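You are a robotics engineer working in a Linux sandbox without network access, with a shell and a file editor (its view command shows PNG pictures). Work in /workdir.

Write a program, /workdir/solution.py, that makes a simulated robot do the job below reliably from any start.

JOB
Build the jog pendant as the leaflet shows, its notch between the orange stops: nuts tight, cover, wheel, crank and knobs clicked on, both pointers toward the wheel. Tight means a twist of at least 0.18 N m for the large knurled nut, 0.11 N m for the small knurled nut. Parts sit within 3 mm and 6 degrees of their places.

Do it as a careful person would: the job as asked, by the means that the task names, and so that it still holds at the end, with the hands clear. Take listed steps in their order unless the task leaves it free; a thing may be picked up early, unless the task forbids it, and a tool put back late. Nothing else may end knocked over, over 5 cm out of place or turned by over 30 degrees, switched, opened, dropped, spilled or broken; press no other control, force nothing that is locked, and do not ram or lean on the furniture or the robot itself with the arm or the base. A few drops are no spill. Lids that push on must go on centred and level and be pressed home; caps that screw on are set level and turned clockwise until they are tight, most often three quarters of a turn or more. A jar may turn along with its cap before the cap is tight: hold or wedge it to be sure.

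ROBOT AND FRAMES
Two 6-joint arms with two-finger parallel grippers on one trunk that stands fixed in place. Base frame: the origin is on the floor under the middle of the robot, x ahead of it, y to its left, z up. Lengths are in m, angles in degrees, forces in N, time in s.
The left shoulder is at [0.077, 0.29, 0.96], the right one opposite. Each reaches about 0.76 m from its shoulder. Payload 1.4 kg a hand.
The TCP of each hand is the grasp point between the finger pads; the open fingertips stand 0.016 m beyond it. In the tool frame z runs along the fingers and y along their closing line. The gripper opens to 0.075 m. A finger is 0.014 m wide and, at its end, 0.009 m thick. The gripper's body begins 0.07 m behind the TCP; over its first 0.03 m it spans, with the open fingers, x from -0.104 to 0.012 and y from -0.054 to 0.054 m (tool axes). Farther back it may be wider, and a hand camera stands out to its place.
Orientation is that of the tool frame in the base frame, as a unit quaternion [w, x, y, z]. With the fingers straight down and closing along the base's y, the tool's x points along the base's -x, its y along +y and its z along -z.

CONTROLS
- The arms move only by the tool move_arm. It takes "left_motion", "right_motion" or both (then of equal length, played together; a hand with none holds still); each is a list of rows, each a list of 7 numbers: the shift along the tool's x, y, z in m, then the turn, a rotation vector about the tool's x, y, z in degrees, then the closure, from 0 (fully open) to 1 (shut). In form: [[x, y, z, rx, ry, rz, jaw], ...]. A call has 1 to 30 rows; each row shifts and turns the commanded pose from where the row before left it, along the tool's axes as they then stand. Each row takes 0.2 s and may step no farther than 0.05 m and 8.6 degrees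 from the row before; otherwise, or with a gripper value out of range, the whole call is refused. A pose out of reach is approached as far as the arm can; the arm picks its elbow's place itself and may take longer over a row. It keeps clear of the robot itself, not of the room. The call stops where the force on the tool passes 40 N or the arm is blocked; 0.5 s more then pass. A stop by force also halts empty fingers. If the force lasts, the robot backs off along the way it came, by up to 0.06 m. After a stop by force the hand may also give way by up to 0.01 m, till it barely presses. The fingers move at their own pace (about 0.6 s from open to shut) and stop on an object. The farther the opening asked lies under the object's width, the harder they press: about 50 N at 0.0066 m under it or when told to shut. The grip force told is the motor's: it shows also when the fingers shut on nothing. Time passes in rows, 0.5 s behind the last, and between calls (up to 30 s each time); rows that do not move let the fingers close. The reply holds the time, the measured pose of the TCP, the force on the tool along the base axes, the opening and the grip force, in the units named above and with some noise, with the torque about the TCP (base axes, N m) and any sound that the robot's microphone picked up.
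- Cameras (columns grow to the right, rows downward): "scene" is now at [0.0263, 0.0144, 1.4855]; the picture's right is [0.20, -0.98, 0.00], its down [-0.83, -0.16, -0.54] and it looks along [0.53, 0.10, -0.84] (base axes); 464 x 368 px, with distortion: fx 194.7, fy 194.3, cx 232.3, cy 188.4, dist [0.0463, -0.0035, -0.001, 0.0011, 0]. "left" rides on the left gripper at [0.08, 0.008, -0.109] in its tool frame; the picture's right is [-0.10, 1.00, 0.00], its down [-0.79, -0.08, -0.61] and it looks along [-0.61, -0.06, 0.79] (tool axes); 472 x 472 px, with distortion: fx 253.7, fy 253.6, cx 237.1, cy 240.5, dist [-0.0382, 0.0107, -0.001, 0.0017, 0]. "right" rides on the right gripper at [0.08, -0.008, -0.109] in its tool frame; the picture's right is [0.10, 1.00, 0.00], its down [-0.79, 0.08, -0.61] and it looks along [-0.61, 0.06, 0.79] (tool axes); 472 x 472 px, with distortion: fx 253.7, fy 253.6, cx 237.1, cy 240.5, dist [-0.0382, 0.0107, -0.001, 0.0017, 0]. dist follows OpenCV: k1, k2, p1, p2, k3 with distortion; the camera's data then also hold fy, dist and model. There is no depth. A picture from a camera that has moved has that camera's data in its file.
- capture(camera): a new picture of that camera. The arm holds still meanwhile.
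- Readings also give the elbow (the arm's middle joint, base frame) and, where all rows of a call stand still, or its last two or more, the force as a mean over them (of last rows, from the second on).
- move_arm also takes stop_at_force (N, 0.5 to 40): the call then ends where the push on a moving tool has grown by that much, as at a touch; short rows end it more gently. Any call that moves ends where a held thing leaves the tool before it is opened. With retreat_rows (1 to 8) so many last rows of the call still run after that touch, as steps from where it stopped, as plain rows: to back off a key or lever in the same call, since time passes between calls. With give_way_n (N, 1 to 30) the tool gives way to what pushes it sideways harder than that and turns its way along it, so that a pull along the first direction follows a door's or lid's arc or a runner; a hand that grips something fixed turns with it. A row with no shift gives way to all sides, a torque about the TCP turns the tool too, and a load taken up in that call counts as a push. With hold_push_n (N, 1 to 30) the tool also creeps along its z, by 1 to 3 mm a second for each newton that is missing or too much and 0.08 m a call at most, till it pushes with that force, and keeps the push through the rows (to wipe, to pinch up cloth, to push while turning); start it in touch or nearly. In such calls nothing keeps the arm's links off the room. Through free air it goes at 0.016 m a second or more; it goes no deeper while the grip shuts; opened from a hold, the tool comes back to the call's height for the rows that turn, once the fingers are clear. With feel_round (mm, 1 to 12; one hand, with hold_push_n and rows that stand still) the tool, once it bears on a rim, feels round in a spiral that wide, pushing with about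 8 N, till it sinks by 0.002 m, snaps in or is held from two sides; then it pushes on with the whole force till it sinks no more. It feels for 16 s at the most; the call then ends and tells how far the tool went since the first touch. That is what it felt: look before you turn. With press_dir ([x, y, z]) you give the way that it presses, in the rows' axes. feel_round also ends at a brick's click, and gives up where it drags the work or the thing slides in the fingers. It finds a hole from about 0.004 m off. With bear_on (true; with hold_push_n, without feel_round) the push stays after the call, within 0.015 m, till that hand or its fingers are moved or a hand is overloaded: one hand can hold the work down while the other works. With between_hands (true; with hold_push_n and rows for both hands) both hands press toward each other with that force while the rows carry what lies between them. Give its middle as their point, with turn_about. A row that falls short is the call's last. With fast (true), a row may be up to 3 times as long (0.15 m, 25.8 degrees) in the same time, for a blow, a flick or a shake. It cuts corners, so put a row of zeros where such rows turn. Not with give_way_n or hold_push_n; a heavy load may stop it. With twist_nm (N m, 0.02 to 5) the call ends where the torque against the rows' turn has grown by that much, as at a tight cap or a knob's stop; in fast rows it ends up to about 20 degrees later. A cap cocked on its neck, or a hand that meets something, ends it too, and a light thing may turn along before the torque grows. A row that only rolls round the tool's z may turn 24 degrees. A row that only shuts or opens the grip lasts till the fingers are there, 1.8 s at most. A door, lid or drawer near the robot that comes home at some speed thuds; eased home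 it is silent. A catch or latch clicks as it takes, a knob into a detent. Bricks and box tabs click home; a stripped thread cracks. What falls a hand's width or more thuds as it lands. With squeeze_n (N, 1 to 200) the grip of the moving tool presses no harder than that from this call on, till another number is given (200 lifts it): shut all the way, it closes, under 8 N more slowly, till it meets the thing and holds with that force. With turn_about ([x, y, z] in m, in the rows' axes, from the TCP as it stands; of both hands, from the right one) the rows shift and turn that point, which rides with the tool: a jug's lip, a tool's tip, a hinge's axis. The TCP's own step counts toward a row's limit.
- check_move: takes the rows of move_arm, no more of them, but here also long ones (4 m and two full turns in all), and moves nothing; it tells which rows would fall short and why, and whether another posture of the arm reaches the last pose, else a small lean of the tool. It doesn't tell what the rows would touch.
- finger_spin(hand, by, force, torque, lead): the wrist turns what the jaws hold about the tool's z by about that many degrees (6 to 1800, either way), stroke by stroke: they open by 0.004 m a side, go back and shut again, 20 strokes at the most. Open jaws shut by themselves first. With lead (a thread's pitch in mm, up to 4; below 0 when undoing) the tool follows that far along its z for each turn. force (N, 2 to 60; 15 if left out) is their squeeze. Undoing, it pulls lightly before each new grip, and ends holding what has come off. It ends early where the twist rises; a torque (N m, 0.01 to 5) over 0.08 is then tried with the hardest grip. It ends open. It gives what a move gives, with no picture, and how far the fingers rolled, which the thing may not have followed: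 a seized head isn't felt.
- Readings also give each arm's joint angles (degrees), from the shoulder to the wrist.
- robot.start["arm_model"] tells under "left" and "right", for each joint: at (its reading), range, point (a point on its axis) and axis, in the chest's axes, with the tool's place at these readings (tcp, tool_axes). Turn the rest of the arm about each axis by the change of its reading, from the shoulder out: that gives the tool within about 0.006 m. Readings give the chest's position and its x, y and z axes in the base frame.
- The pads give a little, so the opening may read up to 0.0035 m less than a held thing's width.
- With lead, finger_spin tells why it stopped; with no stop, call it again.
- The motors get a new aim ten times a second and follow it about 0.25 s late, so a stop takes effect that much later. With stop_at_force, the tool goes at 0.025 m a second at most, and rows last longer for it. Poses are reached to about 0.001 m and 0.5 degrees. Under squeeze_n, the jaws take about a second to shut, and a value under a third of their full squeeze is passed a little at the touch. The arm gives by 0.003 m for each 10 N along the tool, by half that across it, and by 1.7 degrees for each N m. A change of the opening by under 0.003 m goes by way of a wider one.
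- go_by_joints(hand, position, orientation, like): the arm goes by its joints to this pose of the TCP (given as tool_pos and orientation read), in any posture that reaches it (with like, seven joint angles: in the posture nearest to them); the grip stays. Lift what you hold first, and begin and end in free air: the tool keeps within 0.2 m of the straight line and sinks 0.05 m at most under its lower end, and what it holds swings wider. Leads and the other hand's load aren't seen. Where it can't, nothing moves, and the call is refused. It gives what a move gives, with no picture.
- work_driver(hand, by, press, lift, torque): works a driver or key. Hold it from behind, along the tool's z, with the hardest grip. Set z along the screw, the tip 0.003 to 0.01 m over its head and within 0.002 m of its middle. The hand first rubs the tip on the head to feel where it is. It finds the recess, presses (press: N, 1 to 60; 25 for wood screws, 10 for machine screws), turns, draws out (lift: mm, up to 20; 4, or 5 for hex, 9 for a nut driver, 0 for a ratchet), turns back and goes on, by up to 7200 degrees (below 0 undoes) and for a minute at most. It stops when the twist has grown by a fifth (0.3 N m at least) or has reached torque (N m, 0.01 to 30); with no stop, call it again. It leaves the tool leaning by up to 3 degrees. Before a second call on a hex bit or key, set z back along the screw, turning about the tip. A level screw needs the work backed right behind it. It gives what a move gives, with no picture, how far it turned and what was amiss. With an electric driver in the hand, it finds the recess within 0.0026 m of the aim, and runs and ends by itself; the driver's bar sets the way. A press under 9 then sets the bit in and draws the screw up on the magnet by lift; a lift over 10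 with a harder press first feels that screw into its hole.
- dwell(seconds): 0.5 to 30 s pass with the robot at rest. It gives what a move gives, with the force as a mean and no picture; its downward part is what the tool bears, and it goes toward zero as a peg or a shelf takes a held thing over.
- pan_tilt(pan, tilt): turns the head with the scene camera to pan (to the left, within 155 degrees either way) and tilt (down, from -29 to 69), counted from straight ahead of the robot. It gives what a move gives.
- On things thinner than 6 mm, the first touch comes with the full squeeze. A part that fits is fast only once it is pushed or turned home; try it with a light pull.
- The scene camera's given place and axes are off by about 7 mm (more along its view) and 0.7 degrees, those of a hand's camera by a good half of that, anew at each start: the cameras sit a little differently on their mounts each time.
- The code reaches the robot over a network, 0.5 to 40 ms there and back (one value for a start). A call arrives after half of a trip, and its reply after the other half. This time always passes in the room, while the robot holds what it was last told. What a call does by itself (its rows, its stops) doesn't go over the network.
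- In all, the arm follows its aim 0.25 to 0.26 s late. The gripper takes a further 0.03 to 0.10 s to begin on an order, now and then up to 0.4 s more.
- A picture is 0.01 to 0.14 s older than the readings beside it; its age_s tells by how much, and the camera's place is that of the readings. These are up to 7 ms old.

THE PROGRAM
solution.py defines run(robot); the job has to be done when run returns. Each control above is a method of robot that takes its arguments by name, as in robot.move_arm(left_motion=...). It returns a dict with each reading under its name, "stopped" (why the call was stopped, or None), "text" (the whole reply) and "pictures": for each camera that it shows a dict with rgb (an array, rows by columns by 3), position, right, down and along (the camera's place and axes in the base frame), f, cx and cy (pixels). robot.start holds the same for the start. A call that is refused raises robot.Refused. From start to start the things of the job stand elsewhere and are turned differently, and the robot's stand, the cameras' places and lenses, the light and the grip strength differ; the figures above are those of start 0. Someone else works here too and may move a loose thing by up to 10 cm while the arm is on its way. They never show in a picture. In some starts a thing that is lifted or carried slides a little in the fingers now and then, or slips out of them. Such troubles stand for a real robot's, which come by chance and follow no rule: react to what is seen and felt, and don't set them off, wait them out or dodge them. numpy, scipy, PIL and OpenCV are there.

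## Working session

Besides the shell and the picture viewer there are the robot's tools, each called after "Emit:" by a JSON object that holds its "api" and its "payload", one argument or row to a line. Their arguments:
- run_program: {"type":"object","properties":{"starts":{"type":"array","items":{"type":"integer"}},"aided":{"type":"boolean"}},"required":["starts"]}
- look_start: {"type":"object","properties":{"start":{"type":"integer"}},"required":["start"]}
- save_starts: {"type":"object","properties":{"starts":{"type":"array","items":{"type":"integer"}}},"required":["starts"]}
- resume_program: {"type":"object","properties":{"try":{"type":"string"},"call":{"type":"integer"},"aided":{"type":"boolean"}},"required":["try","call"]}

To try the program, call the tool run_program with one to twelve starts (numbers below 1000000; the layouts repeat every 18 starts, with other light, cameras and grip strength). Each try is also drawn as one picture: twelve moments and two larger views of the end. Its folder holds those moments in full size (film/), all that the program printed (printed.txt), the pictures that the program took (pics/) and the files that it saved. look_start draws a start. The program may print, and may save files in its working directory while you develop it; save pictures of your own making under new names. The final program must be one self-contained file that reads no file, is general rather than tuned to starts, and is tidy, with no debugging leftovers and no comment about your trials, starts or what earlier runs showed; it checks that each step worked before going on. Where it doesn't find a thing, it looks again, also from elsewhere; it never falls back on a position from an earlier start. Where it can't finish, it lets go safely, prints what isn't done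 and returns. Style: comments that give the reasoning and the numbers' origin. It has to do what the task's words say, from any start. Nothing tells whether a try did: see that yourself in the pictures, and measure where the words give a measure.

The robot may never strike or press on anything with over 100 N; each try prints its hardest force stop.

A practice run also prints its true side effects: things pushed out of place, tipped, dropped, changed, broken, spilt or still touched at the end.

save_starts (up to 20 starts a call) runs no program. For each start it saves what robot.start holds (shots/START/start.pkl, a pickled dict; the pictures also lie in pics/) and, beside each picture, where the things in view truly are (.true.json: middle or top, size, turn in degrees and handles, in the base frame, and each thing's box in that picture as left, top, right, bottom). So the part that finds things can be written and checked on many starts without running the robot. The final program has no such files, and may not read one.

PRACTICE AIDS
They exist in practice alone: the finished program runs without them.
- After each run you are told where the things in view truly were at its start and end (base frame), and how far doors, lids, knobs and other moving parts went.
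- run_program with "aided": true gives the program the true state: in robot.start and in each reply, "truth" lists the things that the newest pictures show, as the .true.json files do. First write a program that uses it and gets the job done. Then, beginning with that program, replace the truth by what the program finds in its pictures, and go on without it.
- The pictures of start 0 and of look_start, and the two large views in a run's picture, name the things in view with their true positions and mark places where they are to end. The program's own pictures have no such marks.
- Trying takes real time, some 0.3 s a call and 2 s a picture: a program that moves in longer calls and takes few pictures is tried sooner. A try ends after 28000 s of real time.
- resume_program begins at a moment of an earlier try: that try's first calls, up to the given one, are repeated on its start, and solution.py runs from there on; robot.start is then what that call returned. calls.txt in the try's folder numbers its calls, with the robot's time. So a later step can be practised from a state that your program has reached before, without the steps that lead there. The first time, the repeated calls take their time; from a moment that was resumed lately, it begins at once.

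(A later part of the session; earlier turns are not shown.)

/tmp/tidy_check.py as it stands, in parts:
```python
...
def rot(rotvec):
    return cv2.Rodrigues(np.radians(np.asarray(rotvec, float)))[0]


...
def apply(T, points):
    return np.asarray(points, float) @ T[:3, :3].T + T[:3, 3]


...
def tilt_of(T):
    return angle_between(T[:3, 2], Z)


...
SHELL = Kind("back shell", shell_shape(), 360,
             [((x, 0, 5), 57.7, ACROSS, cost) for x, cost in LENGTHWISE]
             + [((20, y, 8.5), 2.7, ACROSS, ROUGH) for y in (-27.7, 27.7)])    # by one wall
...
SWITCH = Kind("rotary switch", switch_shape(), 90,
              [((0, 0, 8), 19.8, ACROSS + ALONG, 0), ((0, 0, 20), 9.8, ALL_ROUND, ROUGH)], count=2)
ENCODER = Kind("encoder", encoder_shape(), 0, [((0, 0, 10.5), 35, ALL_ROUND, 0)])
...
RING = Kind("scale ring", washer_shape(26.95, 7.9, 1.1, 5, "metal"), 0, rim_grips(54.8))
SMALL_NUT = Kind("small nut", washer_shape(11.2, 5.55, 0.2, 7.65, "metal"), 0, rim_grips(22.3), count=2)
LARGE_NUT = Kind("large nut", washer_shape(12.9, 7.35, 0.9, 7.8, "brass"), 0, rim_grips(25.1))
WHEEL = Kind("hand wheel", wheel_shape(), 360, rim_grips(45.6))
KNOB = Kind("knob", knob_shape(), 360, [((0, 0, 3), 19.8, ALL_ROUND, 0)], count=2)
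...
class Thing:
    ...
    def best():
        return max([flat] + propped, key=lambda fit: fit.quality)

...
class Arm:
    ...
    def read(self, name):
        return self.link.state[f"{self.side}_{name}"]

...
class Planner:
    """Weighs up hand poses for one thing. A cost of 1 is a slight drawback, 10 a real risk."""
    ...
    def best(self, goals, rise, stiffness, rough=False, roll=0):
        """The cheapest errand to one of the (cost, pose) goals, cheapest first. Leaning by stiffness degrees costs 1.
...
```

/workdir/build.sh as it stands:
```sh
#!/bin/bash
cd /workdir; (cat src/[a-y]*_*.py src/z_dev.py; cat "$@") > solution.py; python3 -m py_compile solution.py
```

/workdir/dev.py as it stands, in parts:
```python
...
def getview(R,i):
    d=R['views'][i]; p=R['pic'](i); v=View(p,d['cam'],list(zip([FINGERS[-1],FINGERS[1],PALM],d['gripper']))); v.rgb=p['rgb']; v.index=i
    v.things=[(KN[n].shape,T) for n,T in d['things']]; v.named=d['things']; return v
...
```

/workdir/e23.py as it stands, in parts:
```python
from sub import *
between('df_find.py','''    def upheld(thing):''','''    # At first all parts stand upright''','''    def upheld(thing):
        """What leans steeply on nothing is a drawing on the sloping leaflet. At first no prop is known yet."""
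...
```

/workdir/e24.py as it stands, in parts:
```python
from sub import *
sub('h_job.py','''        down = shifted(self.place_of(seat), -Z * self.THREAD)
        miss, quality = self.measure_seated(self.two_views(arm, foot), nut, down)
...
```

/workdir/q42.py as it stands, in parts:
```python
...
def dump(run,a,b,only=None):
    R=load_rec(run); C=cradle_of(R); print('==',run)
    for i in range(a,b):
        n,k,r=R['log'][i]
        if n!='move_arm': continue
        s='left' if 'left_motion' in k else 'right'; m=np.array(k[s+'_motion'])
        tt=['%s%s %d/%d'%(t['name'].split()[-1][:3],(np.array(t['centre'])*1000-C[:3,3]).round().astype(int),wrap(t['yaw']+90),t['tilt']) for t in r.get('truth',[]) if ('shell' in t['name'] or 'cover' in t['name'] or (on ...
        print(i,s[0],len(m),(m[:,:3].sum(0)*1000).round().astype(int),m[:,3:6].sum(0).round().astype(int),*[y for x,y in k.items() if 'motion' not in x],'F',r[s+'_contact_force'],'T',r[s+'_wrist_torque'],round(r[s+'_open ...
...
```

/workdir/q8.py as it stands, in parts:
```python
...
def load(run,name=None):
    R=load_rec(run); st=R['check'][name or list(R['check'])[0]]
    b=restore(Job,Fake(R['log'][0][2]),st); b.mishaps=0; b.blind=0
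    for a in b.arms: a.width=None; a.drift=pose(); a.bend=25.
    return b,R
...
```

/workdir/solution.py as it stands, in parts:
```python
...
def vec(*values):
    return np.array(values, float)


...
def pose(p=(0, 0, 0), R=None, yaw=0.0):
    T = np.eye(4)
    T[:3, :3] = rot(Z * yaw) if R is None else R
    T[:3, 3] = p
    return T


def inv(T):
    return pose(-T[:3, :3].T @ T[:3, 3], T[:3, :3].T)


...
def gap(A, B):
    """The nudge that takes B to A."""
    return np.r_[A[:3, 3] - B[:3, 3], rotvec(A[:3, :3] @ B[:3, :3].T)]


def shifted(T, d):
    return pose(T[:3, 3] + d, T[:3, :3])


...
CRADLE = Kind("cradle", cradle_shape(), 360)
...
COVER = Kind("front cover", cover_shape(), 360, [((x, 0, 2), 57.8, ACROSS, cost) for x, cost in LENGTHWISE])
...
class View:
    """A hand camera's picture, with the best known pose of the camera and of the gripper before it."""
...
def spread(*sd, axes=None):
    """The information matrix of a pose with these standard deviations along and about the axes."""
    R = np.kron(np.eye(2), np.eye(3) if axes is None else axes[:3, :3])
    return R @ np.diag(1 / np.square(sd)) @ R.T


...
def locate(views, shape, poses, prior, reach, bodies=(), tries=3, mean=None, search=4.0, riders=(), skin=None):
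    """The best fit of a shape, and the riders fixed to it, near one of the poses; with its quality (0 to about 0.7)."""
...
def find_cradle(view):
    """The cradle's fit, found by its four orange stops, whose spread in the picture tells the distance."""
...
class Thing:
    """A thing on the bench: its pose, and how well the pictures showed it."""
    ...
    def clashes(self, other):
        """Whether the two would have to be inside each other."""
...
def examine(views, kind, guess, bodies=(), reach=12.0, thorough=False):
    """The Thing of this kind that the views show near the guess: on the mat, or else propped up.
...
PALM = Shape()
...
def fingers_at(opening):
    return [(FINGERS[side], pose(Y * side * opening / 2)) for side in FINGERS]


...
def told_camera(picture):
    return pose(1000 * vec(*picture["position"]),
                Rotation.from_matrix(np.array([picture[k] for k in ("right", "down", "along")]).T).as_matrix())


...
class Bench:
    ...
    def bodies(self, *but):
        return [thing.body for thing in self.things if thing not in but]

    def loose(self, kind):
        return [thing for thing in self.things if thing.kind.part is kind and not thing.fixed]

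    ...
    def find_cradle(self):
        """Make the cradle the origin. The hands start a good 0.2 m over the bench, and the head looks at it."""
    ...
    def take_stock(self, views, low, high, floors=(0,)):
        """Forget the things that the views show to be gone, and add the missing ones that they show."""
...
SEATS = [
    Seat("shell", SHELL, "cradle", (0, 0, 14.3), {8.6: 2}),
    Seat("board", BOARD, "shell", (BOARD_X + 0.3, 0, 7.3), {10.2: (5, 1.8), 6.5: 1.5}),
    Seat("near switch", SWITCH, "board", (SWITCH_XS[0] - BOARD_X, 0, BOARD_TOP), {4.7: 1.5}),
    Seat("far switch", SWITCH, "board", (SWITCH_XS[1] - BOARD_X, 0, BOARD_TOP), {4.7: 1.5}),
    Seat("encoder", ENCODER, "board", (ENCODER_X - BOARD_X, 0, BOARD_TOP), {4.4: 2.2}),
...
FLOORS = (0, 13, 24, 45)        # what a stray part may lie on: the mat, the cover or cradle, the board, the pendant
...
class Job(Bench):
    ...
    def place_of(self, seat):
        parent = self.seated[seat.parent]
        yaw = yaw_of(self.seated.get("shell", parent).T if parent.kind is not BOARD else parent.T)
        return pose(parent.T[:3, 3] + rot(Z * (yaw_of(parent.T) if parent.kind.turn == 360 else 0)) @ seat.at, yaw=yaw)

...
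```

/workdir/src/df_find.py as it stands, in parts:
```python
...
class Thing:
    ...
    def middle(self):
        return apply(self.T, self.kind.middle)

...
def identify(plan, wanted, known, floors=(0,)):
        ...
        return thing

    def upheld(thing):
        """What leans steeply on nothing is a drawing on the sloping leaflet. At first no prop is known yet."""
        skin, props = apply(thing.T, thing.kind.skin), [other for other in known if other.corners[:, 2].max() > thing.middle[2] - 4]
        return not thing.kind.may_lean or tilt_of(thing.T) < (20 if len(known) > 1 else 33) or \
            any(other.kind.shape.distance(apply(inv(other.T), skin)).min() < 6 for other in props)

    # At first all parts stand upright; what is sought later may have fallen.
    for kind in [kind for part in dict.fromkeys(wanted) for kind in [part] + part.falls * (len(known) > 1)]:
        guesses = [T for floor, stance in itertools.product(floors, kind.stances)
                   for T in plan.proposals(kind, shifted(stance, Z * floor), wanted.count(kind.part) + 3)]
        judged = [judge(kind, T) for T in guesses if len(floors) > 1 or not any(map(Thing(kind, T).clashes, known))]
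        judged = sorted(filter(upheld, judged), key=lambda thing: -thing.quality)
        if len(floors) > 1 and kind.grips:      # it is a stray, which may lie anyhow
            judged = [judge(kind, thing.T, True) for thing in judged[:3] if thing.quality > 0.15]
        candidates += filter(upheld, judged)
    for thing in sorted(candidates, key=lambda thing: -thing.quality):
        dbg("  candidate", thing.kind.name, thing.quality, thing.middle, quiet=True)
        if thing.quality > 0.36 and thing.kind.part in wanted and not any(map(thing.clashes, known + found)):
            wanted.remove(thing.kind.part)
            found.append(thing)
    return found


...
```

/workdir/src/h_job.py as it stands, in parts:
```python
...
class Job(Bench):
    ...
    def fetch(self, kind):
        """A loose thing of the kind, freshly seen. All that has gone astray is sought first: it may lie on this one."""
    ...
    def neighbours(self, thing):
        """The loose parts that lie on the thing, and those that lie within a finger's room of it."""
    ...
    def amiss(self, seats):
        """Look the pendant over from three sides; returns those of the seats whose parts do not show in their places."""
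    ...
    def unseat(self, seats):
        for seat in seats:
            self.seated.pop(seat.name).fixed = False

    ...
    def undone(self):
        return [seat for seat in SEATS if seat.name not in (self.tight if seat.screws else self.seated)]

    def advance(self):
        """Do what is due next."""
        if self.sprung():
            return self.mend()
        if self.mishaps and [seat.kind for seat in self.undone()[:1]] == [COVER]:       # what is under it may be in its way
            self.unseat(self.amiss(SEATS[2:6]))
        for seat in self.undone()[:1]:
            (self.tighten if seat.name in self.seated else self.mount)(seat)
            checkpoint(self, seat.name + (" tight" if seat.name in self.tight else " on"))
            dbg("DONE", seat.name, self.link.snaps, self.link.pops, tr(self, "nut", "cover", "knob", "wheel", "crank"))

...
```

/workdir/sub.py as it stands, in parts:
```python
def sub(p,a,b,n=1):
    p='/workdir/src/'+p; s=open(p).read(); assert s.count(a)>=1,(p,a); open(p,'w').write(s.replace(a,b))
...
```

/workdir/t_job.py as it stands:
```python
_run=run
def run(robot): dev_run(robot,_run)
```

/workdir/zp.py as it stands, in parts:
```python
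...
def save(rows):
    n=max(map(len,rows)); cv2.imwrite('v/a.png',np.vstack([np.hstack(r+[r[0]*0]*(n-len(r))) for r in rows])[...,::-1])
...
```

View /workdir/v/a.png

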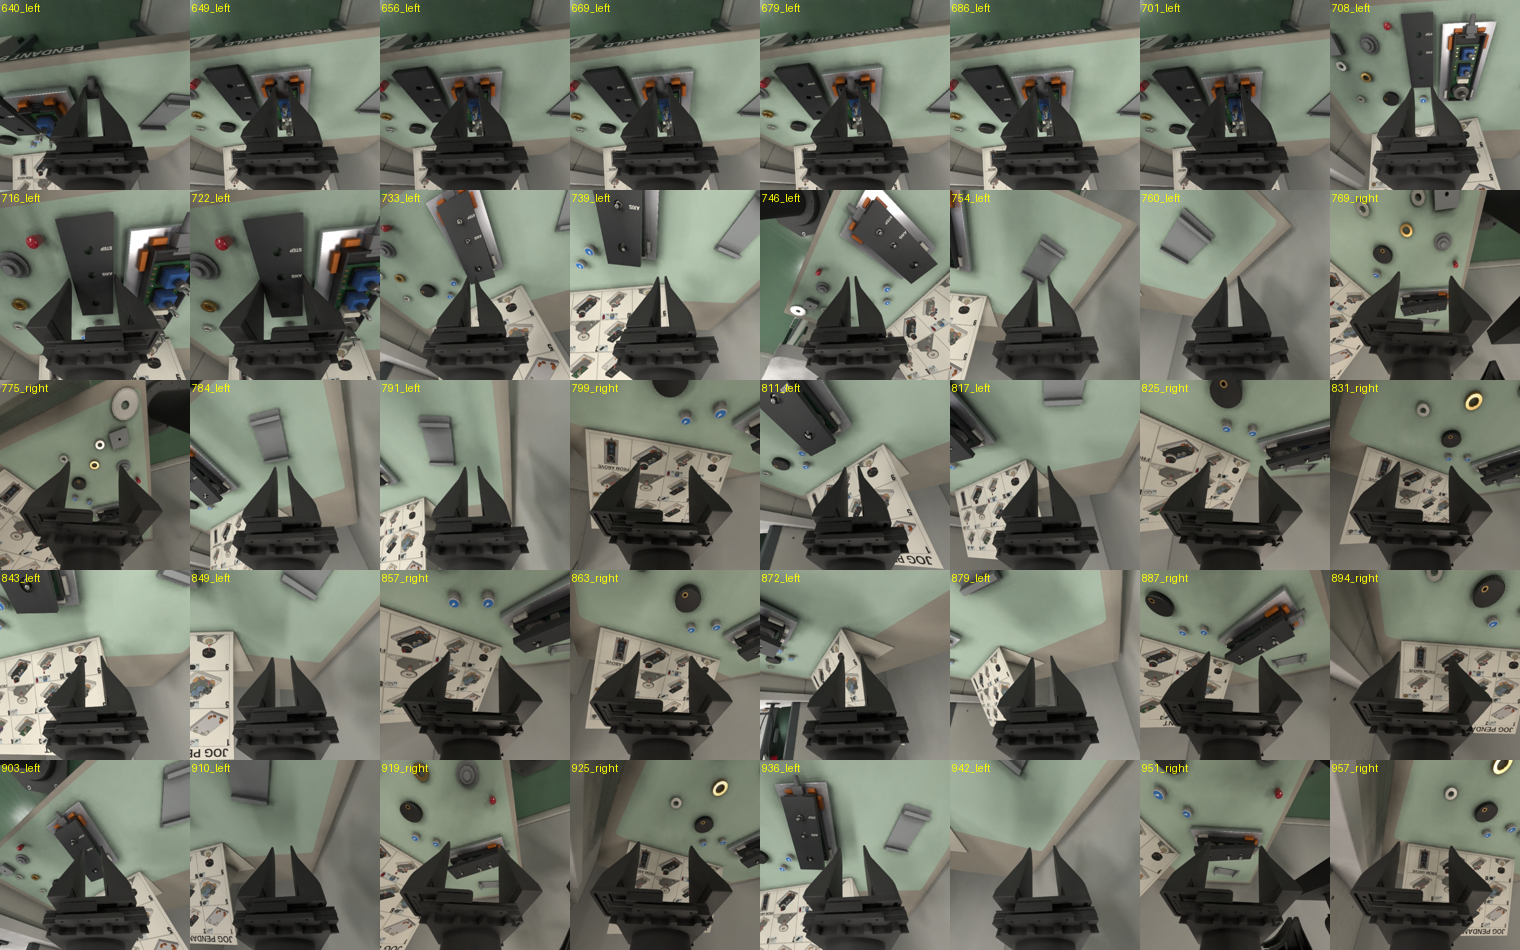

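```bash
cd /workdir && ls runs/039_start57/pics/ | grep -E "^7[2-6][0-9]_.*png" | tr '\n' ' '; sed -n 722,756p runs/039_start57/calls.txt | tr '\n' ';'; echo; cat runs/039_start57/pics/733_left.json | tr -d ' \n' | cut -c1-600; echo; sed -n '/^class View/,/def pixels/p' solution.py | head -40; sed -n '/    def view(self)/,/    def /p' solution.py; sed -n '/^class Thing/,/^FLAT/p' solution.py; cat smoke3.py | head -30; ls src/z_dev.py; sed -n '/^COVER/,/^[A-Z]/p' solution.py; sed -n '/^def cover_shape/,/^def /p' solution.py
```

```text
720_left.png 722_left.png 724_left.png 731_left.png 733_left.png 735_left.png 737_left.png 739_left.png 741_left.png 744_left.png 746_left.png 750_left.png 752_left.png 754_left.png 756_left.png 758_left.png 760_left.png 765_right.png 767_right.png 769_right.png 722 1090.5 s move_arm;723 1093.5 s move_arm;724 1097.0 s move_arm;725 1097.0 s capture;726 1100.2 s move_arm;727 1100.2 s capture;728 1102.5 s move_arm;729 1102.5 s capture;730 1105.2 s move_arm;731 1105.2 s capture;732 1108.2 s move_arm;733 1108.2 s capture;734 1111.8 s move_arm;735 1111.8 s capture;736 1115.6 s move_arm;737 1118.7 s move_arm;738 1121.4 s move_arm;739 1121.4 s capture;740 1123.6 s move_arm;741 1123.6 s capture;742 1126.3 s move_arm;743 1126.3 s capture;744 1128.8 s move_arm;745 1128.8 s capture;746 1132.1 s move_arm;747 1132.1 s capture;748 1163.6 s move_arm;749 1166.1 s move_arm;750 1167.7 s move_arm;751 1170.2 s move_arm;752 1173.1 s move_arm;753 1176.1 s move_arm;754 1176.1 s capture;755 1178.5 s move_arm;756 1178.5 s capture;
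{"position":[0.3986,0.199,0.9957],"right":[0.3664,0.9299,0.0321],"down":[0.7184,-0.3047,0.6253],"along":[0.5912,-0.2061,-0.7797],"f":253.7,"cx":237.1,"cy":240.5,"fy":253.6,"dist":[-0.0382,0.0107,-0.001,0.0017,0],"model":"radial","age_s":0.039}

class View:
    """A hand camera's picture, with the best known pose of the camera and of the gripper before it."""

    def __init__(self, picture, cam, gripper):
        self.f = vec(picture["f"], picture.get("fy", picture["f"]))
        self.centre = vec(picture["cx"], picture["cy"])
        self.dist = vec(*picture.get("dist", [0] * 5))
        self.image = cv2.GaussianBlur(picture["rgb"].astype(np.float32), (0, 0), 0.6)
        self.size = vec(*self.image.shape[1::-1])
        self.cam = cam
        self.gripper = gripper      # (shape, pose in the camera's frame), the two fingers first
        self.colours = {}
        self.anchored = False       # whether cam comes from the cradle in this very picture

    def slack(self, point):
        """Pixels by which it may disagree with another there: the arm's readings are only good to 2 mm."""
        return np.clip(np.linalg.norm(point[:2]) / 50 - 1.5, 0.3, 2.5) if self.anchored else 2.5

    @property
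    def eye(self):
        return self.cam[:3, 3]

    def pixels(self, points):
    def view(self):
        picture = self.link.call("capture", camera=self.side)["pictures"][self.side]
        parts = fingers_at(self.opening()) + [(PALM, pose())]
        return View(picture, self.tool() @ self.mount, [(shape, inv(self.mount) @ T) for shape, T in parts])

    def measure_mount(self):
class Thing:
    """A thing on the bench: its pose, and how well the pictures showed it."""

    def __init__(self, kind, T, quality=0.0):
        self.kind, self.T, self.quality = kind, T, quality
        self.fixed = False      # part of the assembly

    @property
    def body(self):
        return self.kind.shape, self.T

    @property
    def middle(self):
        return apply(self.T, self.kind.middle)

    @property
    def corners(self):
        return apply(self.T, self.kind.shape.corners)

    def clashes(self, other):
        """Whether the two would have to be inside each other."""
        for a, b in ((self, other), (other, self)):
            points = np.vstack([a.middle] + [apply(a.T, spots) for _, spots in a.kind.shape.paints])
            planes = b.kind.envelope
            depth = -(apply(inv(b.T), points) @ planes[:, :3].T + planes[:, 3]).max(axis=1)
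            if depth[0] > 0.5 or (depth > -1).mean() > 0.4:
                return True
        return False


FLAT = spread(5, 5, 1.2, 0.4, 0.4, 6)       # a thing that stands on the mat
from smoke import *
g=Job.tighten.__globals__; g['tr']=lambda *a:''
for cp,lost in (('wheel on',1),('cover on',1),('crank on',1)):
    j,R=load('036_start41',cp); n=stub(j); j.unheard=0; j.mendings=0; j.look_at=lambda *a,**k:[1]
    def ms(views,thing,place): thing.T=place; return np.zeros(6),0.5
    j.measure_seated=ms
    j.link.snaps-=lost
    print(cp,j.sprung()); j.attempt(j.advance); print(j.sprung(),j.unheard,j.mendings,n)
# fit(): trouble after a click, and without
j,R=load('036_start41','large nut tight'); n=stub(j); j.unheard=0; j.mendings=0
seat=SEATS[11]; log=[]
class E: pass
e=E(); e.arm=j.arms[0]; e.goal=j.place_of(seat)
j.confirm=lambda *a:log.append('confirm')
def ins(seat,errand,turn,clicked): j.link.snaps+=1; raise Trouble('x')
j.insert=ins; j.fit(seat,e); print(log)
def ins(seat,errand,turn,clicked): raise Trouble('y')
j.insert=ins
try: j.fit(seat,e)
except Trouble as t: print('raised',t)
src/z_dev.py
COVER = Kind("front cover", cover_shape(), 360, [((x, 0, 2), 57.8, ACROSS, cost) for x, cost in LENGTHWISE])
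RING = Kind("scale ring", washer_shape(26.95, 7.9, 1.1, 5, "metal"), 0, rim_grips(54.8))
def cover_shape():
    s = Shape()
    s.box(-78, 78, -29.05, 29.05, 0.3, 12.7)
    for x, radius in zip((*SWITCH_XS, ENCODER_X), (5.3, 5.3, 7.3)):
        s.circle(vec(x, 0, 12.7), radius)
    s.paint("black", (-72, -58, -27, 8, 26, 58, 72), (-23, -10, 10, 23), [12.7])
    return s


def washer_shape(radius, hole, bottom, height, colour):
```

```bash
cd /workdir && cat q8.py | head -30; sed -n '/^class Planner/,/def free_places/p' solution.py | head -130
```

```text
# offline planning check from a checkpoint: vantage + errands for all loose things
from dev import *
import sys,time
exec(open('src/z_dev.py').read())
def dbg(*a,**k): pass
class Fake:
    def __init__(s,st): s.start=st
def load(run,name=None):
    R=load_rec(run); st=R['check'][name or list(R['check'])[0]]
    b=restore(Job,Fake(R['log'][0][2]),st); b.mishaps=0; b.blind=0
    for a in b.arms: a.width=None; a.drift=pose(); a.bend=25.
    return b,R
if __name__=='__main__':
  for run,p,yaw in (('027_start6',(-79,348,0),29),('027_start4',(-94,362,0),174)):
    b,R=load(run)
    for t in b.loose(GLAND): b.things.remove(t)
    g=Thing(GLAND,pose(p,yaw=yaw)@pose((4.2,0,0))); b.things.append(g); arm=b.arms[0]
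    for turn in (-35,35):
        T=b.vantage(arm,g.middle,215,turn); print(turn, None if T is None else (T[:3,3],yaw_of(T@pose(yaw=180)),180-tilt_of(T)))
    t0=time.time(); e=Planner(b,g).aside(arm); print(e and (e.cost,e.width,180-tilt_of(e.grasp),e.goal[:3,3]),time.time()-t0)
class Planner:
    """Weighs up hand poses for one thing. A cost of 1 is a slight drawback, 10 a real risk."""

    def __init__(self, bench, thing):
        self.bench, self.thing, self.known = bench, thing, {}

    def room_for(self, tool, width, gaps):
        """The opening that leaves the most room on both sides of the fingers, and that room."""
        def room(gap):
            points = apply(tool, hand_points(width + 2 * gap))
            return min(self.bench.clearance(points, self.thing), points[:len(UNDERSIDE), 2].min() + 6)
        shut = room(0) + 1
        return max((min(gap, room(gap), shut), min(width + 2 * gap, FULL_OPENING)) for gap in gaps)

    def effort(self, arm, tool, width, gaps, rise):
        """The cost of working at this pose and of rising from it, with the best opening; None if it can't be."""
        key = (arm.side, width, gaps, *np.round(tool[:3] * (20, 20, 20, 1)).ravel())
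            self.known[key] = None
            q = arm.solve(tool, margin=4.0) if abs(wrap(yaw_of(tool @ pose(yaw=180)) - arm.bearing(tool[:3, 3]))) < 135 else None
            if q is not None and arm.solve(shifted(tool, Z * rise), margin=1.0) is not None:
                room, opening = self.room_for(tool, width, gaps)
                overshoot = self.bench.overshoot(tool, opening)
                if room > 0 and overshoot < 10:
                    cost = (q[5] / 100) ** 4 + (q[5] / 150) ** 2 + ((q[4] - 90) / 35) ** 2 + (max(0, 56 - q[2]) / 8) ** 2
                    cost += (max(0, max(gaps) - room) / 2.5) ** 2 + (max(0, overshoot + 5) / 5) ** 2
                    self.known[key] = cost + self.bench.misgivings(arm, tool), opening

    def best(self, goals, rise, stiffness, rough=False, roll=0):
        """The cheapest errand to one of the (cost, pose) goals, cheapest first. Leaning by stiffness degrees costs 1.

        A rough errand only has to leave the thing on the mat, rolled over by that much.
        """
        kind, best = self.thing.kind, None
        upright = tilt_of(self.thing.T) < 45
        leans = (-30, -20, 30, 40, 45, 50, 54, 58) if roll else [*range(-30, 51, 10), 35, 45]
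        for lean in sorted(leans if upright else range(-130, 131, 10), key=abs):
            base, picks = (lean / stiffness) ** 2 if upright else abs(lean) / 30, []
            if best and base >= best.cost:
                break
            for arm, (extra, grasp, width) in itertools.product(self.bench.arms, grasps(self.thing, lean)):
                effort = (rough and not roll or extra < ROUGH) and self.effort(arm, self.thing.T @ grasp, width, (3, 4.5, 7), 40)
                if effort:
                    picks.append(Errand(base + extra + effort[0], arm, grasp, width, effort[1], extra >= ROUGH))
            for pick in sorted(picks, key=lambda pick: pick.cost)[:12]:
                tip = tipped(kind, pick.grasp, pick.width, roll) if rough and kind is not CRANK else pose()
                short = abs(tilt_of(tip) - roll)
                pick.cost += (short / (4 + kind.slack / 4)) ** 2
                for cost, goal in goals if short < kind.slack else ():
                    if best and pick.cost + cost >= best.cost:
                        break
                    effort = self.effort(pick.arm, goal @ tip @ pick.grasp, pick.width, (2.5,), rise)
                    if effort and (not best or pick.cost + cost + effort[0] < best.cost):
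                        best = dataclasses.replace(pick, cost=pick.cost + cost + effort[0], goal=goal @ tip)
        return best

    def onward(self, arm, goals):
        """The cheapest errand to one of the goals for the arm that already holds the thing."""
        grasp, width, errands = inv(arm.hold), arm.width, []
        for cost, goal in goals:
            goal = goal @ tipped(self.thing.kind, grasp, width)
            effort = self.effort(arm, goal @ grasp, width, (4,), 30)
            if effort:
                errands.append(Errand(cost + effort[0], arm, grasp, width, effort[1], goal=goal))
            if len(errands) > 20:
                break
        return min(errands, key=lambda errand: errand.cost, default=None)

    def free_places(self, fitter):
```

```bash
cd /workdir && cat > q60.py <<'E'
from q8 import *
import json
from PIL import Image
def views_of(j,run,ids,opening):
    out=[]
    for i in ids:
        f=f'runs/{run}/pics/{i}_left'; p=json.load(open(f+'.json')); p['rgb']=np.array(Image.open(f+'.png').convert('RGB'))
        arm=j.arms[0]; parts=fingers_at(opening)+[(PALM,pose())]
        cam=inv(pose((450,180,740)))@told_camera(p)
        v=View(p,cam,[(s,inv(arm.mount)@T) for s,T in parts])
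        fixed=[t for t in j.things if t.fixed]
        fit=locate([v],CRADLE.shape,[pose()],spread(15,15,15,3,3,3),30,[],mean=pose(),search=10,riders=[t.body for t in fixed[1:2]])
        f2=find_cradle(v)
        if f2.quality>fit.quality and np.linalg.norm(f2.T[:3,3])<60: fit=f2
        print(i,round(fit.quality,2),np.round(gap(fit.T,pose()),1))
        if fit.quality>0.3: v.cam=inv(fit.T)@v.cam; v.anchored=True; out.append(v)
    return out
if __name__=='__main__':
    j,R=load('038_start64','gland on'); j.unheard=j.mendings=0
    j.things=[t for t in j.things if t.fixed]
    vs=views_of(j,'039_start57',[731,733,735,737,739,741,744,746],8)
    import pickle; pickle.dump([v.cam for v in vs],open('/tmp/cams.pkl','wb'))
    place=j.place_of(SEATS[6])
    for h in (0,12,24):
        t0=time.time(); s=examine(vs[:3],COVER,shifted(place,Z*h),j.bodies(),12,thorough=True)
        print(h,round(s.quality,2),np.round(gap(s.T,place),1),[t.kind.name for t in j.things if s.clashes(t)],round(time.time()-t0,1))
    t0=time.time(); j.missing=lambda:[COVER]*(not j.loose(COVER))
    Thing.clashes=lambda a,b:False
    j.take_stock(vs[3:],vec(-170,-170),vec(170,170),FLOORS)
    for s in j.loose(COVER): print('found',round(s.quality,2),np.round(gap(s.T,place),1),time.time()-t0)
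E
./build.sh t_job.py; time python3 q60.py; sed -n '/^def lies_flat/,/^def /p;/^def grasps/,/^class /p' solution.py | head -60
```

```text
731 0.27 [ -3.7  -7.9   4.2  -2.8 -10.3   2.2]
733 0.28 [-1.1 -6.2 -3.5 -0.7 -0.1  1.8]
735 0.19 [26.1 -3.6 14.8  3.4  3.4 -1.1]
737 0.28 [ 1.9 -8.3 -3.2 -1.2 -3.7  1.5]
739 0.28 [ 6.1 -6.5 -9.  -2.8 -3.6 -3.4]
741 0.23 [  6.9 -10.3   5.1   0.6   1.7   0.3]
744 0.29 [10.3  3.1 15.2  2.4 -4.2  1.9]
746 0.21 [-0.2 -7.5  6.1 13.7 -4.7  0.7]
def lies_flat(kind, T):
    off = gap(levelled(kind, T), T)
    return abs(off[2]) < 3.5 and np.linalg.norm(off[3:]) < 3


def turned(kind, T, axis_angle):
def grasps(thing, lean):
    """The grasps with this lean against the thing's own upright: (cost, tool pose in its frame, width)."""
    for tips, width, yaws, cost in thing.kind.grips:
        for yaw in yaws:
            grasp = hand_pose(vec(*tips) + 4 * Z, yaw, lean) @ pose(Z * (4 - TIP))      # about the pads' lower end
            if abs(lean) < 60:
                grasp = shifted(grasp, Z * max(0.0, tips[2] - lowest_tip(grasp)))
            options, height = [(cost, grasp, width)], thing.kind.height
            # Leaning so far, the camera tells a nut's distance to only 4 mm. Fingers that fall short would squeeze
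            # it away toward the bench's edge, so they rather reach too far.
            if lean >= 35 and thing.kind in (SMALL_NUT, LARGE_NUT):
                options = [(cost + 4, shifted(grasp, 1.5 * unit(grasp[:3, 2] * (1, 1, 0))), width)]
            slope = np.arcsin(np.clip((thing.T @ grasp)[2, 1], -1, 1))
            # A wide thing that leans on its side is taken by two opposite edges, with the hand more nearly upright.
            for roll in slope * vec(0, 0.5, 0.8) if width > 55 and 0.15 < abs(slope) < 1 else ():
                depth = (width * abs(np.sin(roll)) - height * np.cos(roll)) / 2 + 6
                rolled = pose((*tips[:2], height / 2), grasp[:3, :3] @ rot(X * np.degrees(roll))) @ pose(Z * (depth - TIP))
                options.append((cost + ROUGH + 4 * abs(roll), rolled, width * np.cos(roll) + height * abs(np.sin(roll))))
            # A rod that lies on its side may be taken askew: it turns into line as the fingers shut.
            for askew in (-25, 25) if thing.kind is CRANK and tilt_of(thing.T) > 45 else ():
                options.append((ROUGH, pose(tips, rot(thing.T[2, :3] * askew)) @ shifted(grasp, -vec(*tips)), width + 8))
            for price, tool, span in options:
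                under = 0.3 - lowest_tip(thing.T @ tool, span + 8)
                if under < 3.5 and (thing.T @ tool)[2, 2] < -0.5:
                    yield price, shifted(tool, thing.T[2, :3] * max(0.0, under)), span


def tipped(kind, grasp, width, roll=0):
    """How a thing is set down at the origin from this grasp, rolled over by that much toward -x or, if round, any way.

    It is left tipped as far as the hand needs, to fall the rest by itself.
    """
    closing = unit(grasp[:3, 1] * (1, 1, 0))
    R = swing(grasp[:3, 1], closing)
    lean = np.degrees(np.arctan2(*-(R @ grasp[:3, :3])[2, ::2]))
    final = np.clip(lean + roll * (closing[1] if kind.turn else -1), -30, 50)
    T = on_mat(kind, turned(kind, pose(), rotvec(rot(closing * (lean - final)) @ R)))
    return shifted(T, Z * max(0.0, 0.3 - apply(T @ grasp, finger_points(round(width + 8)))[:, 2].min()))


class Planner:Traceback (most recent call last):
  File "/workdir/q60.py", line 25, in <module>
    t0=time.time(); s=examine(vs[:3],COVER,shifted(place,Z*h),j.bodies(),12,thorough=True)
                      ~~~~~~~^^^^^^^^^^^^^^^^^^^^^^^^^^^^^^^^^^^^^^^^^^^^^^^^^^^^^^^^^^^^^
  File "<string>", line 262, in examine
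  File "<string>", line 241, in best_of
  File "<string>", line 59, in locate
  File "<string>", line 30, in best_matches
IndexError: list index out of range

real	0m6.165s
user	0m6.759s
sys	0m0.457s
```

```bash
cd /workdir && python3 - <<'E'
s=open('q60.py').read()
a=s.index("        fixed=[t"); b=s.index("        print(i,")
s=s[:a]+'''        fixed=[t for t in j.things if t.fixed]; cov=(COVER.shape,pose((1,-2,43.5),yaw=-3))
        fits=[locate([v],CRADLE.shape,[pose((x,y,z))],spread(15,15,15,3,3,3),20,[],mean=pose(),search=10,riders=[fixed[1].body,cov]) for x in (-10,10) for y in (-15,0,15) for z in (0,)]
        fit=max(fits,key=lambda f:f.quality)
'''+s[b:]
s=s.replace("fit.quality>0.3:","fit.quality>0.25:")
open('q60.py','w').write(s)
E
time python3 q60.py; python3 - <<'E'
from PIL import Image
W=Image.new('RGB',(4*380,2*380))
for i,n in enumerate([724,731,733,735,737,739,741,746]): W.paste(Image.open(f'/workdir/runs/039_start57/pics/{n}_left.png').convert('RGB').resize((380,380)),(i%4*380,i//4*380))
W.save('/workdir/v/a.png')
E
```

```text
731 0.48 [ 0.8 -7.5  6.5 -2.2 -4.   1.9]
733 0.6 [ 5.1 -5.8 -2.4  0.3 -0.6  2.1]
735 0.56 [11.2 -2.1 -2.   0.7 -1.8  2.1]
737 0.57 [ 5.1 -8.1 -0.  -0.6 -2.9  1.7]
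739 0.5 [18.4 -3.7 -1.1  0.1 -9.7  2.6]
741 0.47 [  2.9 -12.    2.9  -1.   -4.4   1.1]
744 0.43 [14.   1.7  1.9 -0.6 -7.5  2.1]
746 0.53 [-0.4 -7.8  2.4 -0.4 -2.8  1.7]
0 0.34 [-1.5  2.3 -0.9  3.5  3.2 -0.1] ['encoder', 'rotary switch', 'rotary switch'] 7.7
12 0.56 [ 0.7 -0.1 12.1  0.8 -8.5 -2.3] ['rotary switch'] 7.3
24 0.56 [ 0.8 -1.  11.7 -2.1 -9.4 -2.6] ['rotary switch', 'rotary switch'] 7.5
found 0.66 [ 2.  -1.3 12.6 -0.2 -7.4 -2.3] 10.24046015739441
real	0m38.297s
user	0m41.919s
sys	0m0.280s
```

View /workdir/v/a.png

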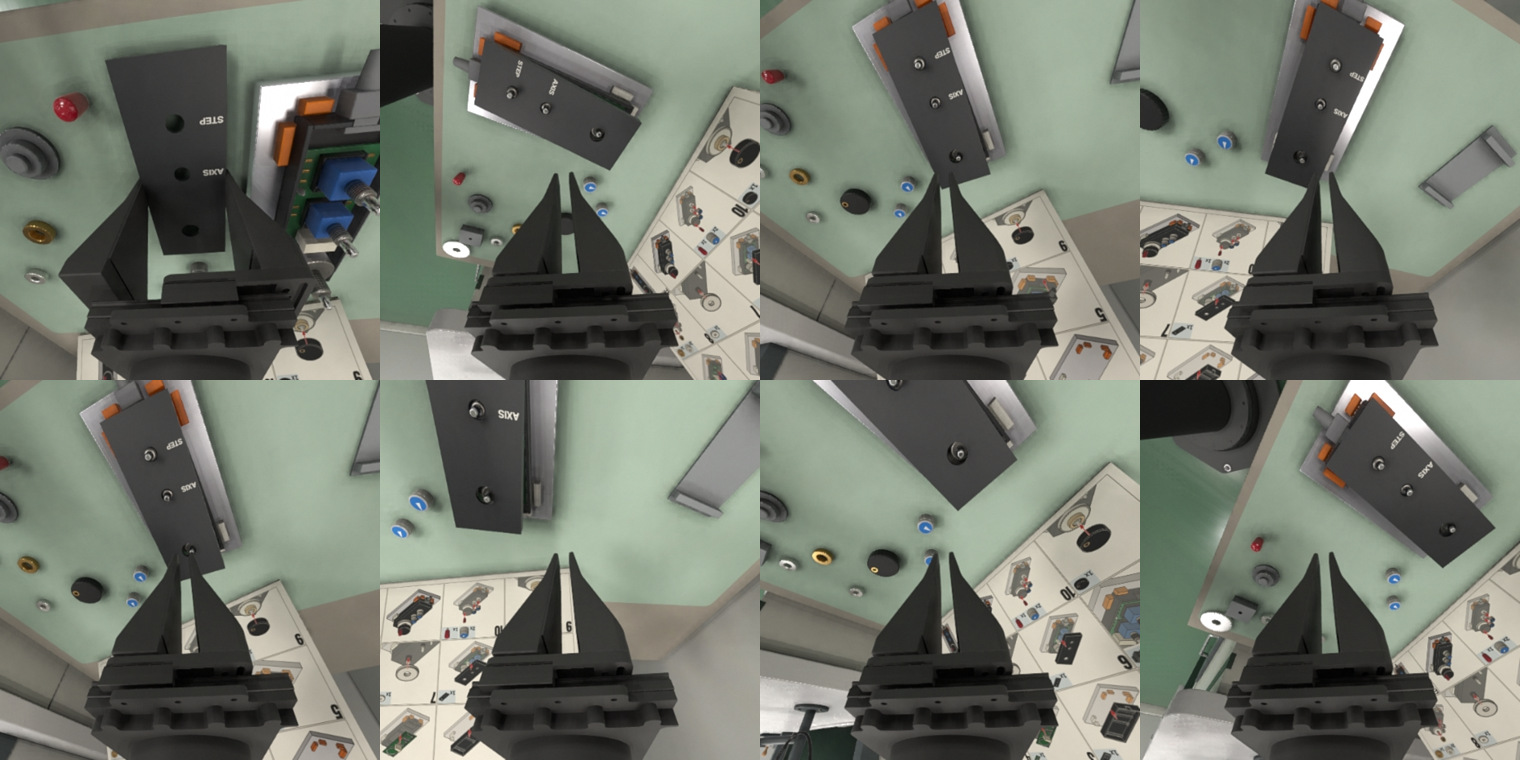

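```bash
cd /workdir && cp -r src src_039 && cat > e25.py <<'E'
from sub import *
sub('df_find.py','''    # At first all parts stand upright; what is sought later may have fallen.
''','''    def has_room(thing):
        """It can't be inside another thing; but a part with a hole may have come down over one of the pendant's shafts."""
        threaded = thing.kind in (COVER, RING, SMALL_NUT, LARGE_NUT, WHEEL, KNOB) and thing.quality > 0.45 and thing.middle[2] > 35
        shafts = [other for other in known if threaded and other.fixed and other.kind in (SWITCH, ENCODER)]
        return not any(thing.clashes(other) for other in known + found if other not in shafts)

    # At first all parts stand upright; what is sought later may have fallen.
''')
sub('df_find.py',"thing.kind.part in wanted and not any(map(thing.clashes, known + found)):","thing.kind.part in wanted and has_room(thing):")
sub('h_job.py','''        if self.mishaps and [seat.kind for seat in self.undone()[:1]] == [COVER]:       # what is under it may be in its way
            self.unseat(self.amiss(SEATS[2:6]))
''','''        if self.mishaps and [seat.kind for seat in self.undone()[:1]] == [COVER]:
            # What belongs under the cover may be in its way; but that can't be seen while the cover lies over the shell.
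            cover = self.fetch(COVER)
            if not (np.abs(apply(cover.T, COVER.skin)[:, :2]) < SHELL.shape.high[:2]).all(axis=1).any():
                self.unseat(self.amiss(SEATS[2:6]))
''')
E
python3 e25.py && ./build.sh t_job.py && cat q42.py | head -20; grep -n "^def " dev.py; grep -E "seated|DONE" runs/038_start48/log.txt | grep -E "cover|ring|nut|wheel|knob" | cut -c1-130 | head -24
```

```text
# calls with the truth of the assembly
from cmp import *
def dump(run,a,b,only=None):
    R=load_rec(run); C=cradle_of(R); print('==',run)
    for i in range(a,b):
        n,k,r=R['log'][i]
        if n!='move_arm': continue
        s='left' if 'left_motion' in k else 'right'; m=np.array(k[s+'_motion'])
        tt=['%s%s %d/%d'%(t['name'].split()[-1][:3],(np.array(t['centre'])*1000-C[:3,3]).round().astype(int),wrap(t['yaw']+90),t['tilt']) for t in r.get('truth',[]) if ('shell' in t['name'] or 'cover' in t['name'] or (only and only in t['name'] and t['centre'][2]>.77))]
        print(i,s[0],len(m),(m[:,:3].sum(0)*1000).round().astype(int),m[:,3:6].sum(0).round().astype(int),*[y for x,y in k.items() if 'motion' not in x],'F',r[s+'_contact_force'],'T',r[s+'_wrist_torque'],round(r[s+'_opening']*1000,1),*tt,r.get('heard') or '',(r['stopped'] or '')[:20])
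if __name__=='__main__': dump(sys.argv[1],int(sys.argv[2]),int(sys.argv[3]),sys.argv[4] if len(sys.argv)>4 else None)
6:def truth_T(t,C=np.eye(4)):
10:def draw(v,items,scale=2,g=0.6,bodies=()):
16:def mkview(R,m,C):
18:def dbg(*a,**k): pass
20:def getview(R,i):
23:def show(run,ids,cols=3,crop=None,scale=1,edges=True,g=0.6):
 459  688s seated front cover 0.64 [0.5 0.1 0.1 -0.0 0.1 0.0] [-0.2 0.0 32.5] [True, True] #173
 459  688s DONE cover 1 0 
 506  764s seated scale ring 0.64 [0.7 0.3 0.5 -0.4 0.0 -0.0] [46.5 0.3 45.8] [True, True] #192
 506  764s DONE ring 1 0 
 559  840s seated small nut 0.61 [0.1 0.0 0.6 2.9 -1.4 -0.0] [-43.9 -0.3 49.1] [True, True] #212
 559  840s DONE near nut 1 0 
 664 1038s seated small nut 0.65 [0.6 0.1 -0.0 -0.4 -3.7 -0.0] [-43.5 -0.3 45.5] [True, True] #239
 664 1038s DONE near nut 1 0 
 706 1104s seated small nut 0.63 [0.4 0.1 0.2 3.0 -0.3 0.0] [-9.9 0.1 48.8] [True, True] #254
 706 1104s DONE far nut 1 0 
 808 1301s seated small nut 0.65 [0.5 -0.3 0.2 -3.5 -2.8 -0.0] [-9.7 -0.4 45.7] [True, True] #280
 808 1301s DONE far nut 1 0 
 893 1434s seated large nut 0.63 [0.4 -0.3 -0.4 0.7 -0.2 -0.0] [46.1 0.0 53.9] [True, True] #315
 893 1434s DONE large nut 1 0 
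1041 1687s seated large nut 0.61 [0.6 0.1 -0.6 0.7 1.0 0.0] [46.3 0.1 50.8] [True, True] #344
1041 1687s DONE large nut 1 0 
1133 1833s seated hand wheel 0.63 [0.3 0.3 0.5 0.1 0.6 1.1] [46.1 -0.3 60.7] [True, True] #377
1133 1833s DONE wheel 2 0 
1221 1966s seated knob 0.48 [-0.8 0.6 0.1 1.4 2.6 -0.7] [-44.8 0.3 54.5] [True, True] #410
1221 1966s DONE near knob 3 0 
1268 2036s seated knob 0.58 [-0.7 -0.5 0.3 -0.2 1.6 0.6] [-10.4 -0.6 54.8] [True, True] #427
1268 2036s DONE far knob 4 0 
1328 2131s seated front cover 0.68 [0.0 0.1 0.5 -0.9 0.4 -0.2] [0.4 -0.1 32.9] [True, True, True] #451
1328 2131s seated hand wheel 0.57 [0.1 -0.2 0.1 -0.3 0.0 -0.8] [46.5 -0.2 60.3] [True, True, True] #451
```

```bash
cd /workdir && cat > q61.py <<'E'
from q8 import *
j,R=load('038_start64','gland on'); j.unheard=j.mendings=0
for T in (pose((2,-1.3,45),rot(Y*-7.4)@rot(Z*-2.3)), pose((0,0,50)), pose((5,3,68),yaw=8)):
    for t in j.loose(COVER): j.things.remove(t)
    c=Thing(COVER,T); j.things.append(c); seat=SEATS[6]; place=j.place_of(seat); t0=time.time()
    e=Planner(j,c).best([(0,place)],seat.entry+12,seat.stiffness)
    print(e and (e.arm.side,round(e.cost,1),np.round(e.grasp[:3,3],1),round(180-tilt_of(e.grasp)),e.opening),(np.abs(apply(c.T, COVER.skin)[:, :2]) < SHELL.shape.high[:2]).all(axis=1).any(),j.neighbours(c),round(time.time()-t0,1))
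print(SHELL.shape.high,SHELL.shape.low)
E
python3 q61.py
```

```text
('left', np.float64(0.0), array([ 0. ,  0. , 19.3]), 0, 71.8) True ([], []) 0.1
('left', np.float64(0.0), array([ 0. ,  0. , 19.3]), 0, 71.8) True ([], []) 0.1
('left', np.float64(0.1), array([ 0. ,  0. , 19.3]), 0, 71.8) True ([], []) 0.1
[78.   29.05 17.55] [-78.   -29.05   0.45]
```

```bash
cd /workdir && cat > q62.py <<'E'
from q8 import *
import sys
def test(cp,ids,kind,seatname=None):
    j,R=load('038_start48',cp); vs=[getview(R,i) for i in ids]
    if seatname: t=j.seated.pop(seatname); T0=t.T; j.things.remove(t)
    else:
        t=j.loose(kind)[0]; T0=t.T; j.things.remove(t)
    n=len(j.things); t0=time.time(); j.take_stock(vs,vec(-120,-100),vec(120,100),FLOORS)
    print(cp,kind.name,'present' if seatname else 'absent',[(t.kind.name,round(t.quality,2),np.round(t.T[:3,3])) for t in j.things[n-3:] if t.kind.part is kind and not t.fixed],np.round(T0[:3,3]),round(time.time()-t0),flush=True)
A=[('ring on',[191,192],RING,'ring'),('near nut on',[211,212],SMALL_NUT,'near nut'),('large nut on',[314,315],LARGE_NUT,'large nut'),('wheel on',[376,377],WHEEL,'wheel'),('near knob on',[409,410],KNOB,'near knob')]
B=[('cover on',[172,173],RING),('ring on',[191,192],SMALL_NUT),('far nut tight',[279,280],LARGE_NUT),('large nut tight',[343,344],WHEEL),('wheel on',[376,377],KNOB)]
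for a in (A if sys.argv[1]=='a' else B): test(*a)
E
(timeout 100 python3 q62.py a > /tmp/a.txt 2>&1 &  timeout 100 python3 q62.py b > /tmp/b.txt 2>&1; wait); cat /tmp/a.txt /tmp/b.txt | cut -c1-250; cat t_inj.py | head -40; sed -n '/^def dev_run/,$p' src/z_dev.py; sed -n '/    def send/,/    def follow/p' src/e_arm.py
```

```text
ring on scale ring present [('scale ring', np.float64(0.64), array([45.,  0., 46.]))] [46.  0. 45.] 9
near nut on small nut present [('small nut', np.float64(0.6), array([-46.,  -0.,  51.]))] [-44.  -0.  49.] 9
large nut on large nut present [('large nut', np.float64(0.6), array([45., -1., 55.]))] [46.  0. 54.] 12
wheel on hand wheel present [('hand wheel', np.float64(0.46), array([45.,  0., 61.]))] [46. -1. 60.] 9
near knob on knob present [('knob', np.float64(0.49), array([-42.,   0.,  54.]))] [-44.  -0.  54.] 12
cover on scale ring absent [] [ -22. -213.    5.] 10
ring on small nut absent [] [  35. -316.   -0.] 5
Traceback (most recent call last):
  File "/workdir/q62.py", line 12, in <module>
    for a in (A if sys.argv[1]=='a' else B): test(*a)
                                             ~~~~^^^^
  File "/workdir/q62.py", line 7, in test
    t=j.loose(kind)[0]; T0=t.T; j.things.remove(t)
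      ~~~~~~~~~~~~~^^^
IndexError: list index out of range
INJ={(0.3254, 0.2212, 0.2978, -0.4046): 'switch', (0.3195, 0.0898, 0.2874, -0.1686): 'knob', (0.2179, 0.5102, 0.2946, -0.4108): 'flip', (0.3081, 0.1297, 0.2609, -0.4651): 'encoder', (0.3418, 0.1925, 0.2627, -0.4601): 'large'}
def say(*a): dbg('SAY',*a)
def topple(job,kind):
    thing=job.fetch(kind)
    if job.neighbours(thing)[0]: return say('rider')
    P=Planner(job,thing); old=kind.slack,kind.turn; kind.slack,kind.turn=32,0
    e=P.best(P.free_places(job.arms[0]),30,60,True,90); kind.slack,kind.turn=old
    if e is None: return say('no topple',kind.name)
    job.shift(thing,e); thing.T=pose(e.goal[:3,3]*(1,1,0)); job.park(e.arm); job.lose(thing); job.facing=e.goal[:3,2]
    say('toppled',kind.name); return True
def inject(job):
    s=job.link.robot.start; key=vec(*s['left_tool_pos'][:2],*s['right_tool_pos'][:2])
    inj=[v for k,v in INJ.items() if np.abs(key-k).max()<0.003]
    if not inj: return
    kind=dict(switch=SWITCH,knob=KNOB,flip=SMALL_NUT,encoder=ENCODER,large=LARGE_NUT)[inj[0]]
    if topple(job,kind) and inj[0]=='flip':
        job.facing=-job.facing
        for _ in range(3):
            job.search(kind,job.last_seen.pop(kind,None)); fallen=[t for t in job.loose(kind) if t.kind.roll]
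            if not(fallen and job.inspect(fallen[0],job.nearer_arm(fallen[0].middle+Y*-40))): break
            job.roll_over(fallen[0])
        say('flipped',[t['tilt'] for t in job.link.state['truth'] if 'small kn' in t['name']])
_survey=Job.survey; DONE=[]
def survey(job,*a):
    _survey(job,*a)
    if not DONE:
        DONE.append(1)
        try: inject(job)
        except Trouble as t: say('TROUBLE',t); job.let_go()
Job.survey=survey
_run=run
def run(robot): dev_run(robot,_run)
def dev_run(robot,main):
    global REC
    REC=_Rec(robot); np.set_printoptions(precision=2,suppress=True,linewidth=200); t0=_time.time(); c0=_time.process_time()
    try: main(REC)
    except Exception: LINES.append(_tb.format_exc()); print(_tb.format_exc().strip().split("\n")[-1][:200])
    _pickle.dump(dict(n0=N0,log=REC.log,marks=MARKS,views=VIEWS,check=CHECK),open('rec.pkl','wb')); open('log.txt','w').write('\n'.join(LINES)+'\n')
    print('real %.0f cpu %.0f'%(_time.time()-t0,_time.process_time()-c0))
def tr(b,*names):
    o=[]; T=b.link.state.get('truth',[]); c=[t for t in T if 'cradle' in t['name']]
    if c: tr.c=np.array(c[0]['centre'])*(1000,1000,0)+(0,0,740)
    for t in T:
        if any(n in t['name'] for n in names) and t['centre'][2]>.765 and hasattr(tr,'c'): o+=[t['name'][-5:],(np.array(t['centre'])*1000-tr.c).round(),wrap(t['yaw']+90),t['tilt']]
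    return ' '.join(_fmt(x) for x in o).replace('.00','').replace('.0 ',' ').replace('.0]',']')
    def send(self, rows, **options):
        """Play the rows; returns why the arm stopped early, or None."""
        for k in range(0, len(rows), 30):
            reply = self.link.call("move_arm", **{f"{self.side}_motion": rows[k:k + 30]}, **options)
            if reply["stopped"]:
                self.command = self.joints()
                self.width = None if "left the tool" in reply["stopped"] else self.width
                if "force" in reply["stopped"] and self.command[2] < 42:
                    # The straighter the arm, the more its joints' friction passes for a force on the tool.
                    self.bend = np.clip(self.command[2] + 3, self.bend, 38)
                return reply["stopped"]
            if "out of reach" in reply["text"]:
                self.settle()
                return "out of reach"
            if "leant on" in reply["text"] and not options:
                return "it leant on something"
        return None

    def settle(self):
        """Command the pose that is read, so that it is known again what the rows count from."""
        with contextlib.suppress(Trouble):      # if that is refused, the last command stands
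            joints = self.joints()
            self.link.call("go_by_joints", hand=self.side, position=list(self.read("tool_pos")),
                           orientation=list(self.read("orientation")), like=list(self.read("joint angles")))
            self.command = joints

    def rows_between(self, start, target, pace):
        """Rows from one set of joint angles to another: straight, turning the way the joints allow, easing in and out."""
        turns = [self.chain(start + t * (target - start))[0] for t in np.linspace(0, 1, 7)]
        a, b = turns[0][:3, 3], turns[-1][:3, 3]
        turn = 6 * max(np.linalg.norm(gap(u, v)[3:]) for u, v in zip(turns, turns[1:]))
        count = int(max(np.linalg.norm(b - a) / pace, turn / min(8.0, pace / 2.5)) - 0.2) + 1
        speeds = np.ones(count) if pace < 4 else np.r_[0.3, 0.7, np.ones(count - 1), 0.6, 0.3, 0.1]
        path = []
        for t in np.r_[0, np.cumsum(speeds) / speeds.sum()]:
            T, p = self.chain(start + t * (target - start))[0], a + t * (b - a)
            # The fingers stand 45 mm off the wrist's axis, so a turn on the spot can take the wrist out of reach.
            straight, by_joints = ((point - self.pivots[0]) * (1, 1, 0) for point in (p, T[:3, 3]))
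            excess = max(0.0, np.linalg.norm(straight) - np.linalg.norm(by_joints)) * (turn > 10)
            path.append(pose(p - excess * unit(straight), T[:3, :3]))
        return [self.row(inv(u) @ v) for u, v in zip(path, path[1:])]

    def within_reach(self, goal, most=120, bend=0.0):
        """The pose, drawn toward the middle of the arm's reach as far as needed, with its joint angles."""
        inward = (self.shoulder - goal[:3, 3]) * (1, 1, 0)
        inward = unit(inward) * np.sign(np.linalg.norm(inward) - 350)
        for pull in np.arange(0, np.sqrt(most), 0.7) ** 2:
            q = self.solve(shifted(goal, inward * pull), 0.5, 8, bend)
            if q is not None:
                return shifted(goal, inward * pull), q
        raise Trouble(f"the {self.side} arm cannot reach {np.round(goal[:3, 3])}")

    def aimed(self):
        """Where the tool would come to rest in free air under the present command."""
        return self.drift @ self.model(self.command)[0]

    def follow(self, poses, pace, **options):
```

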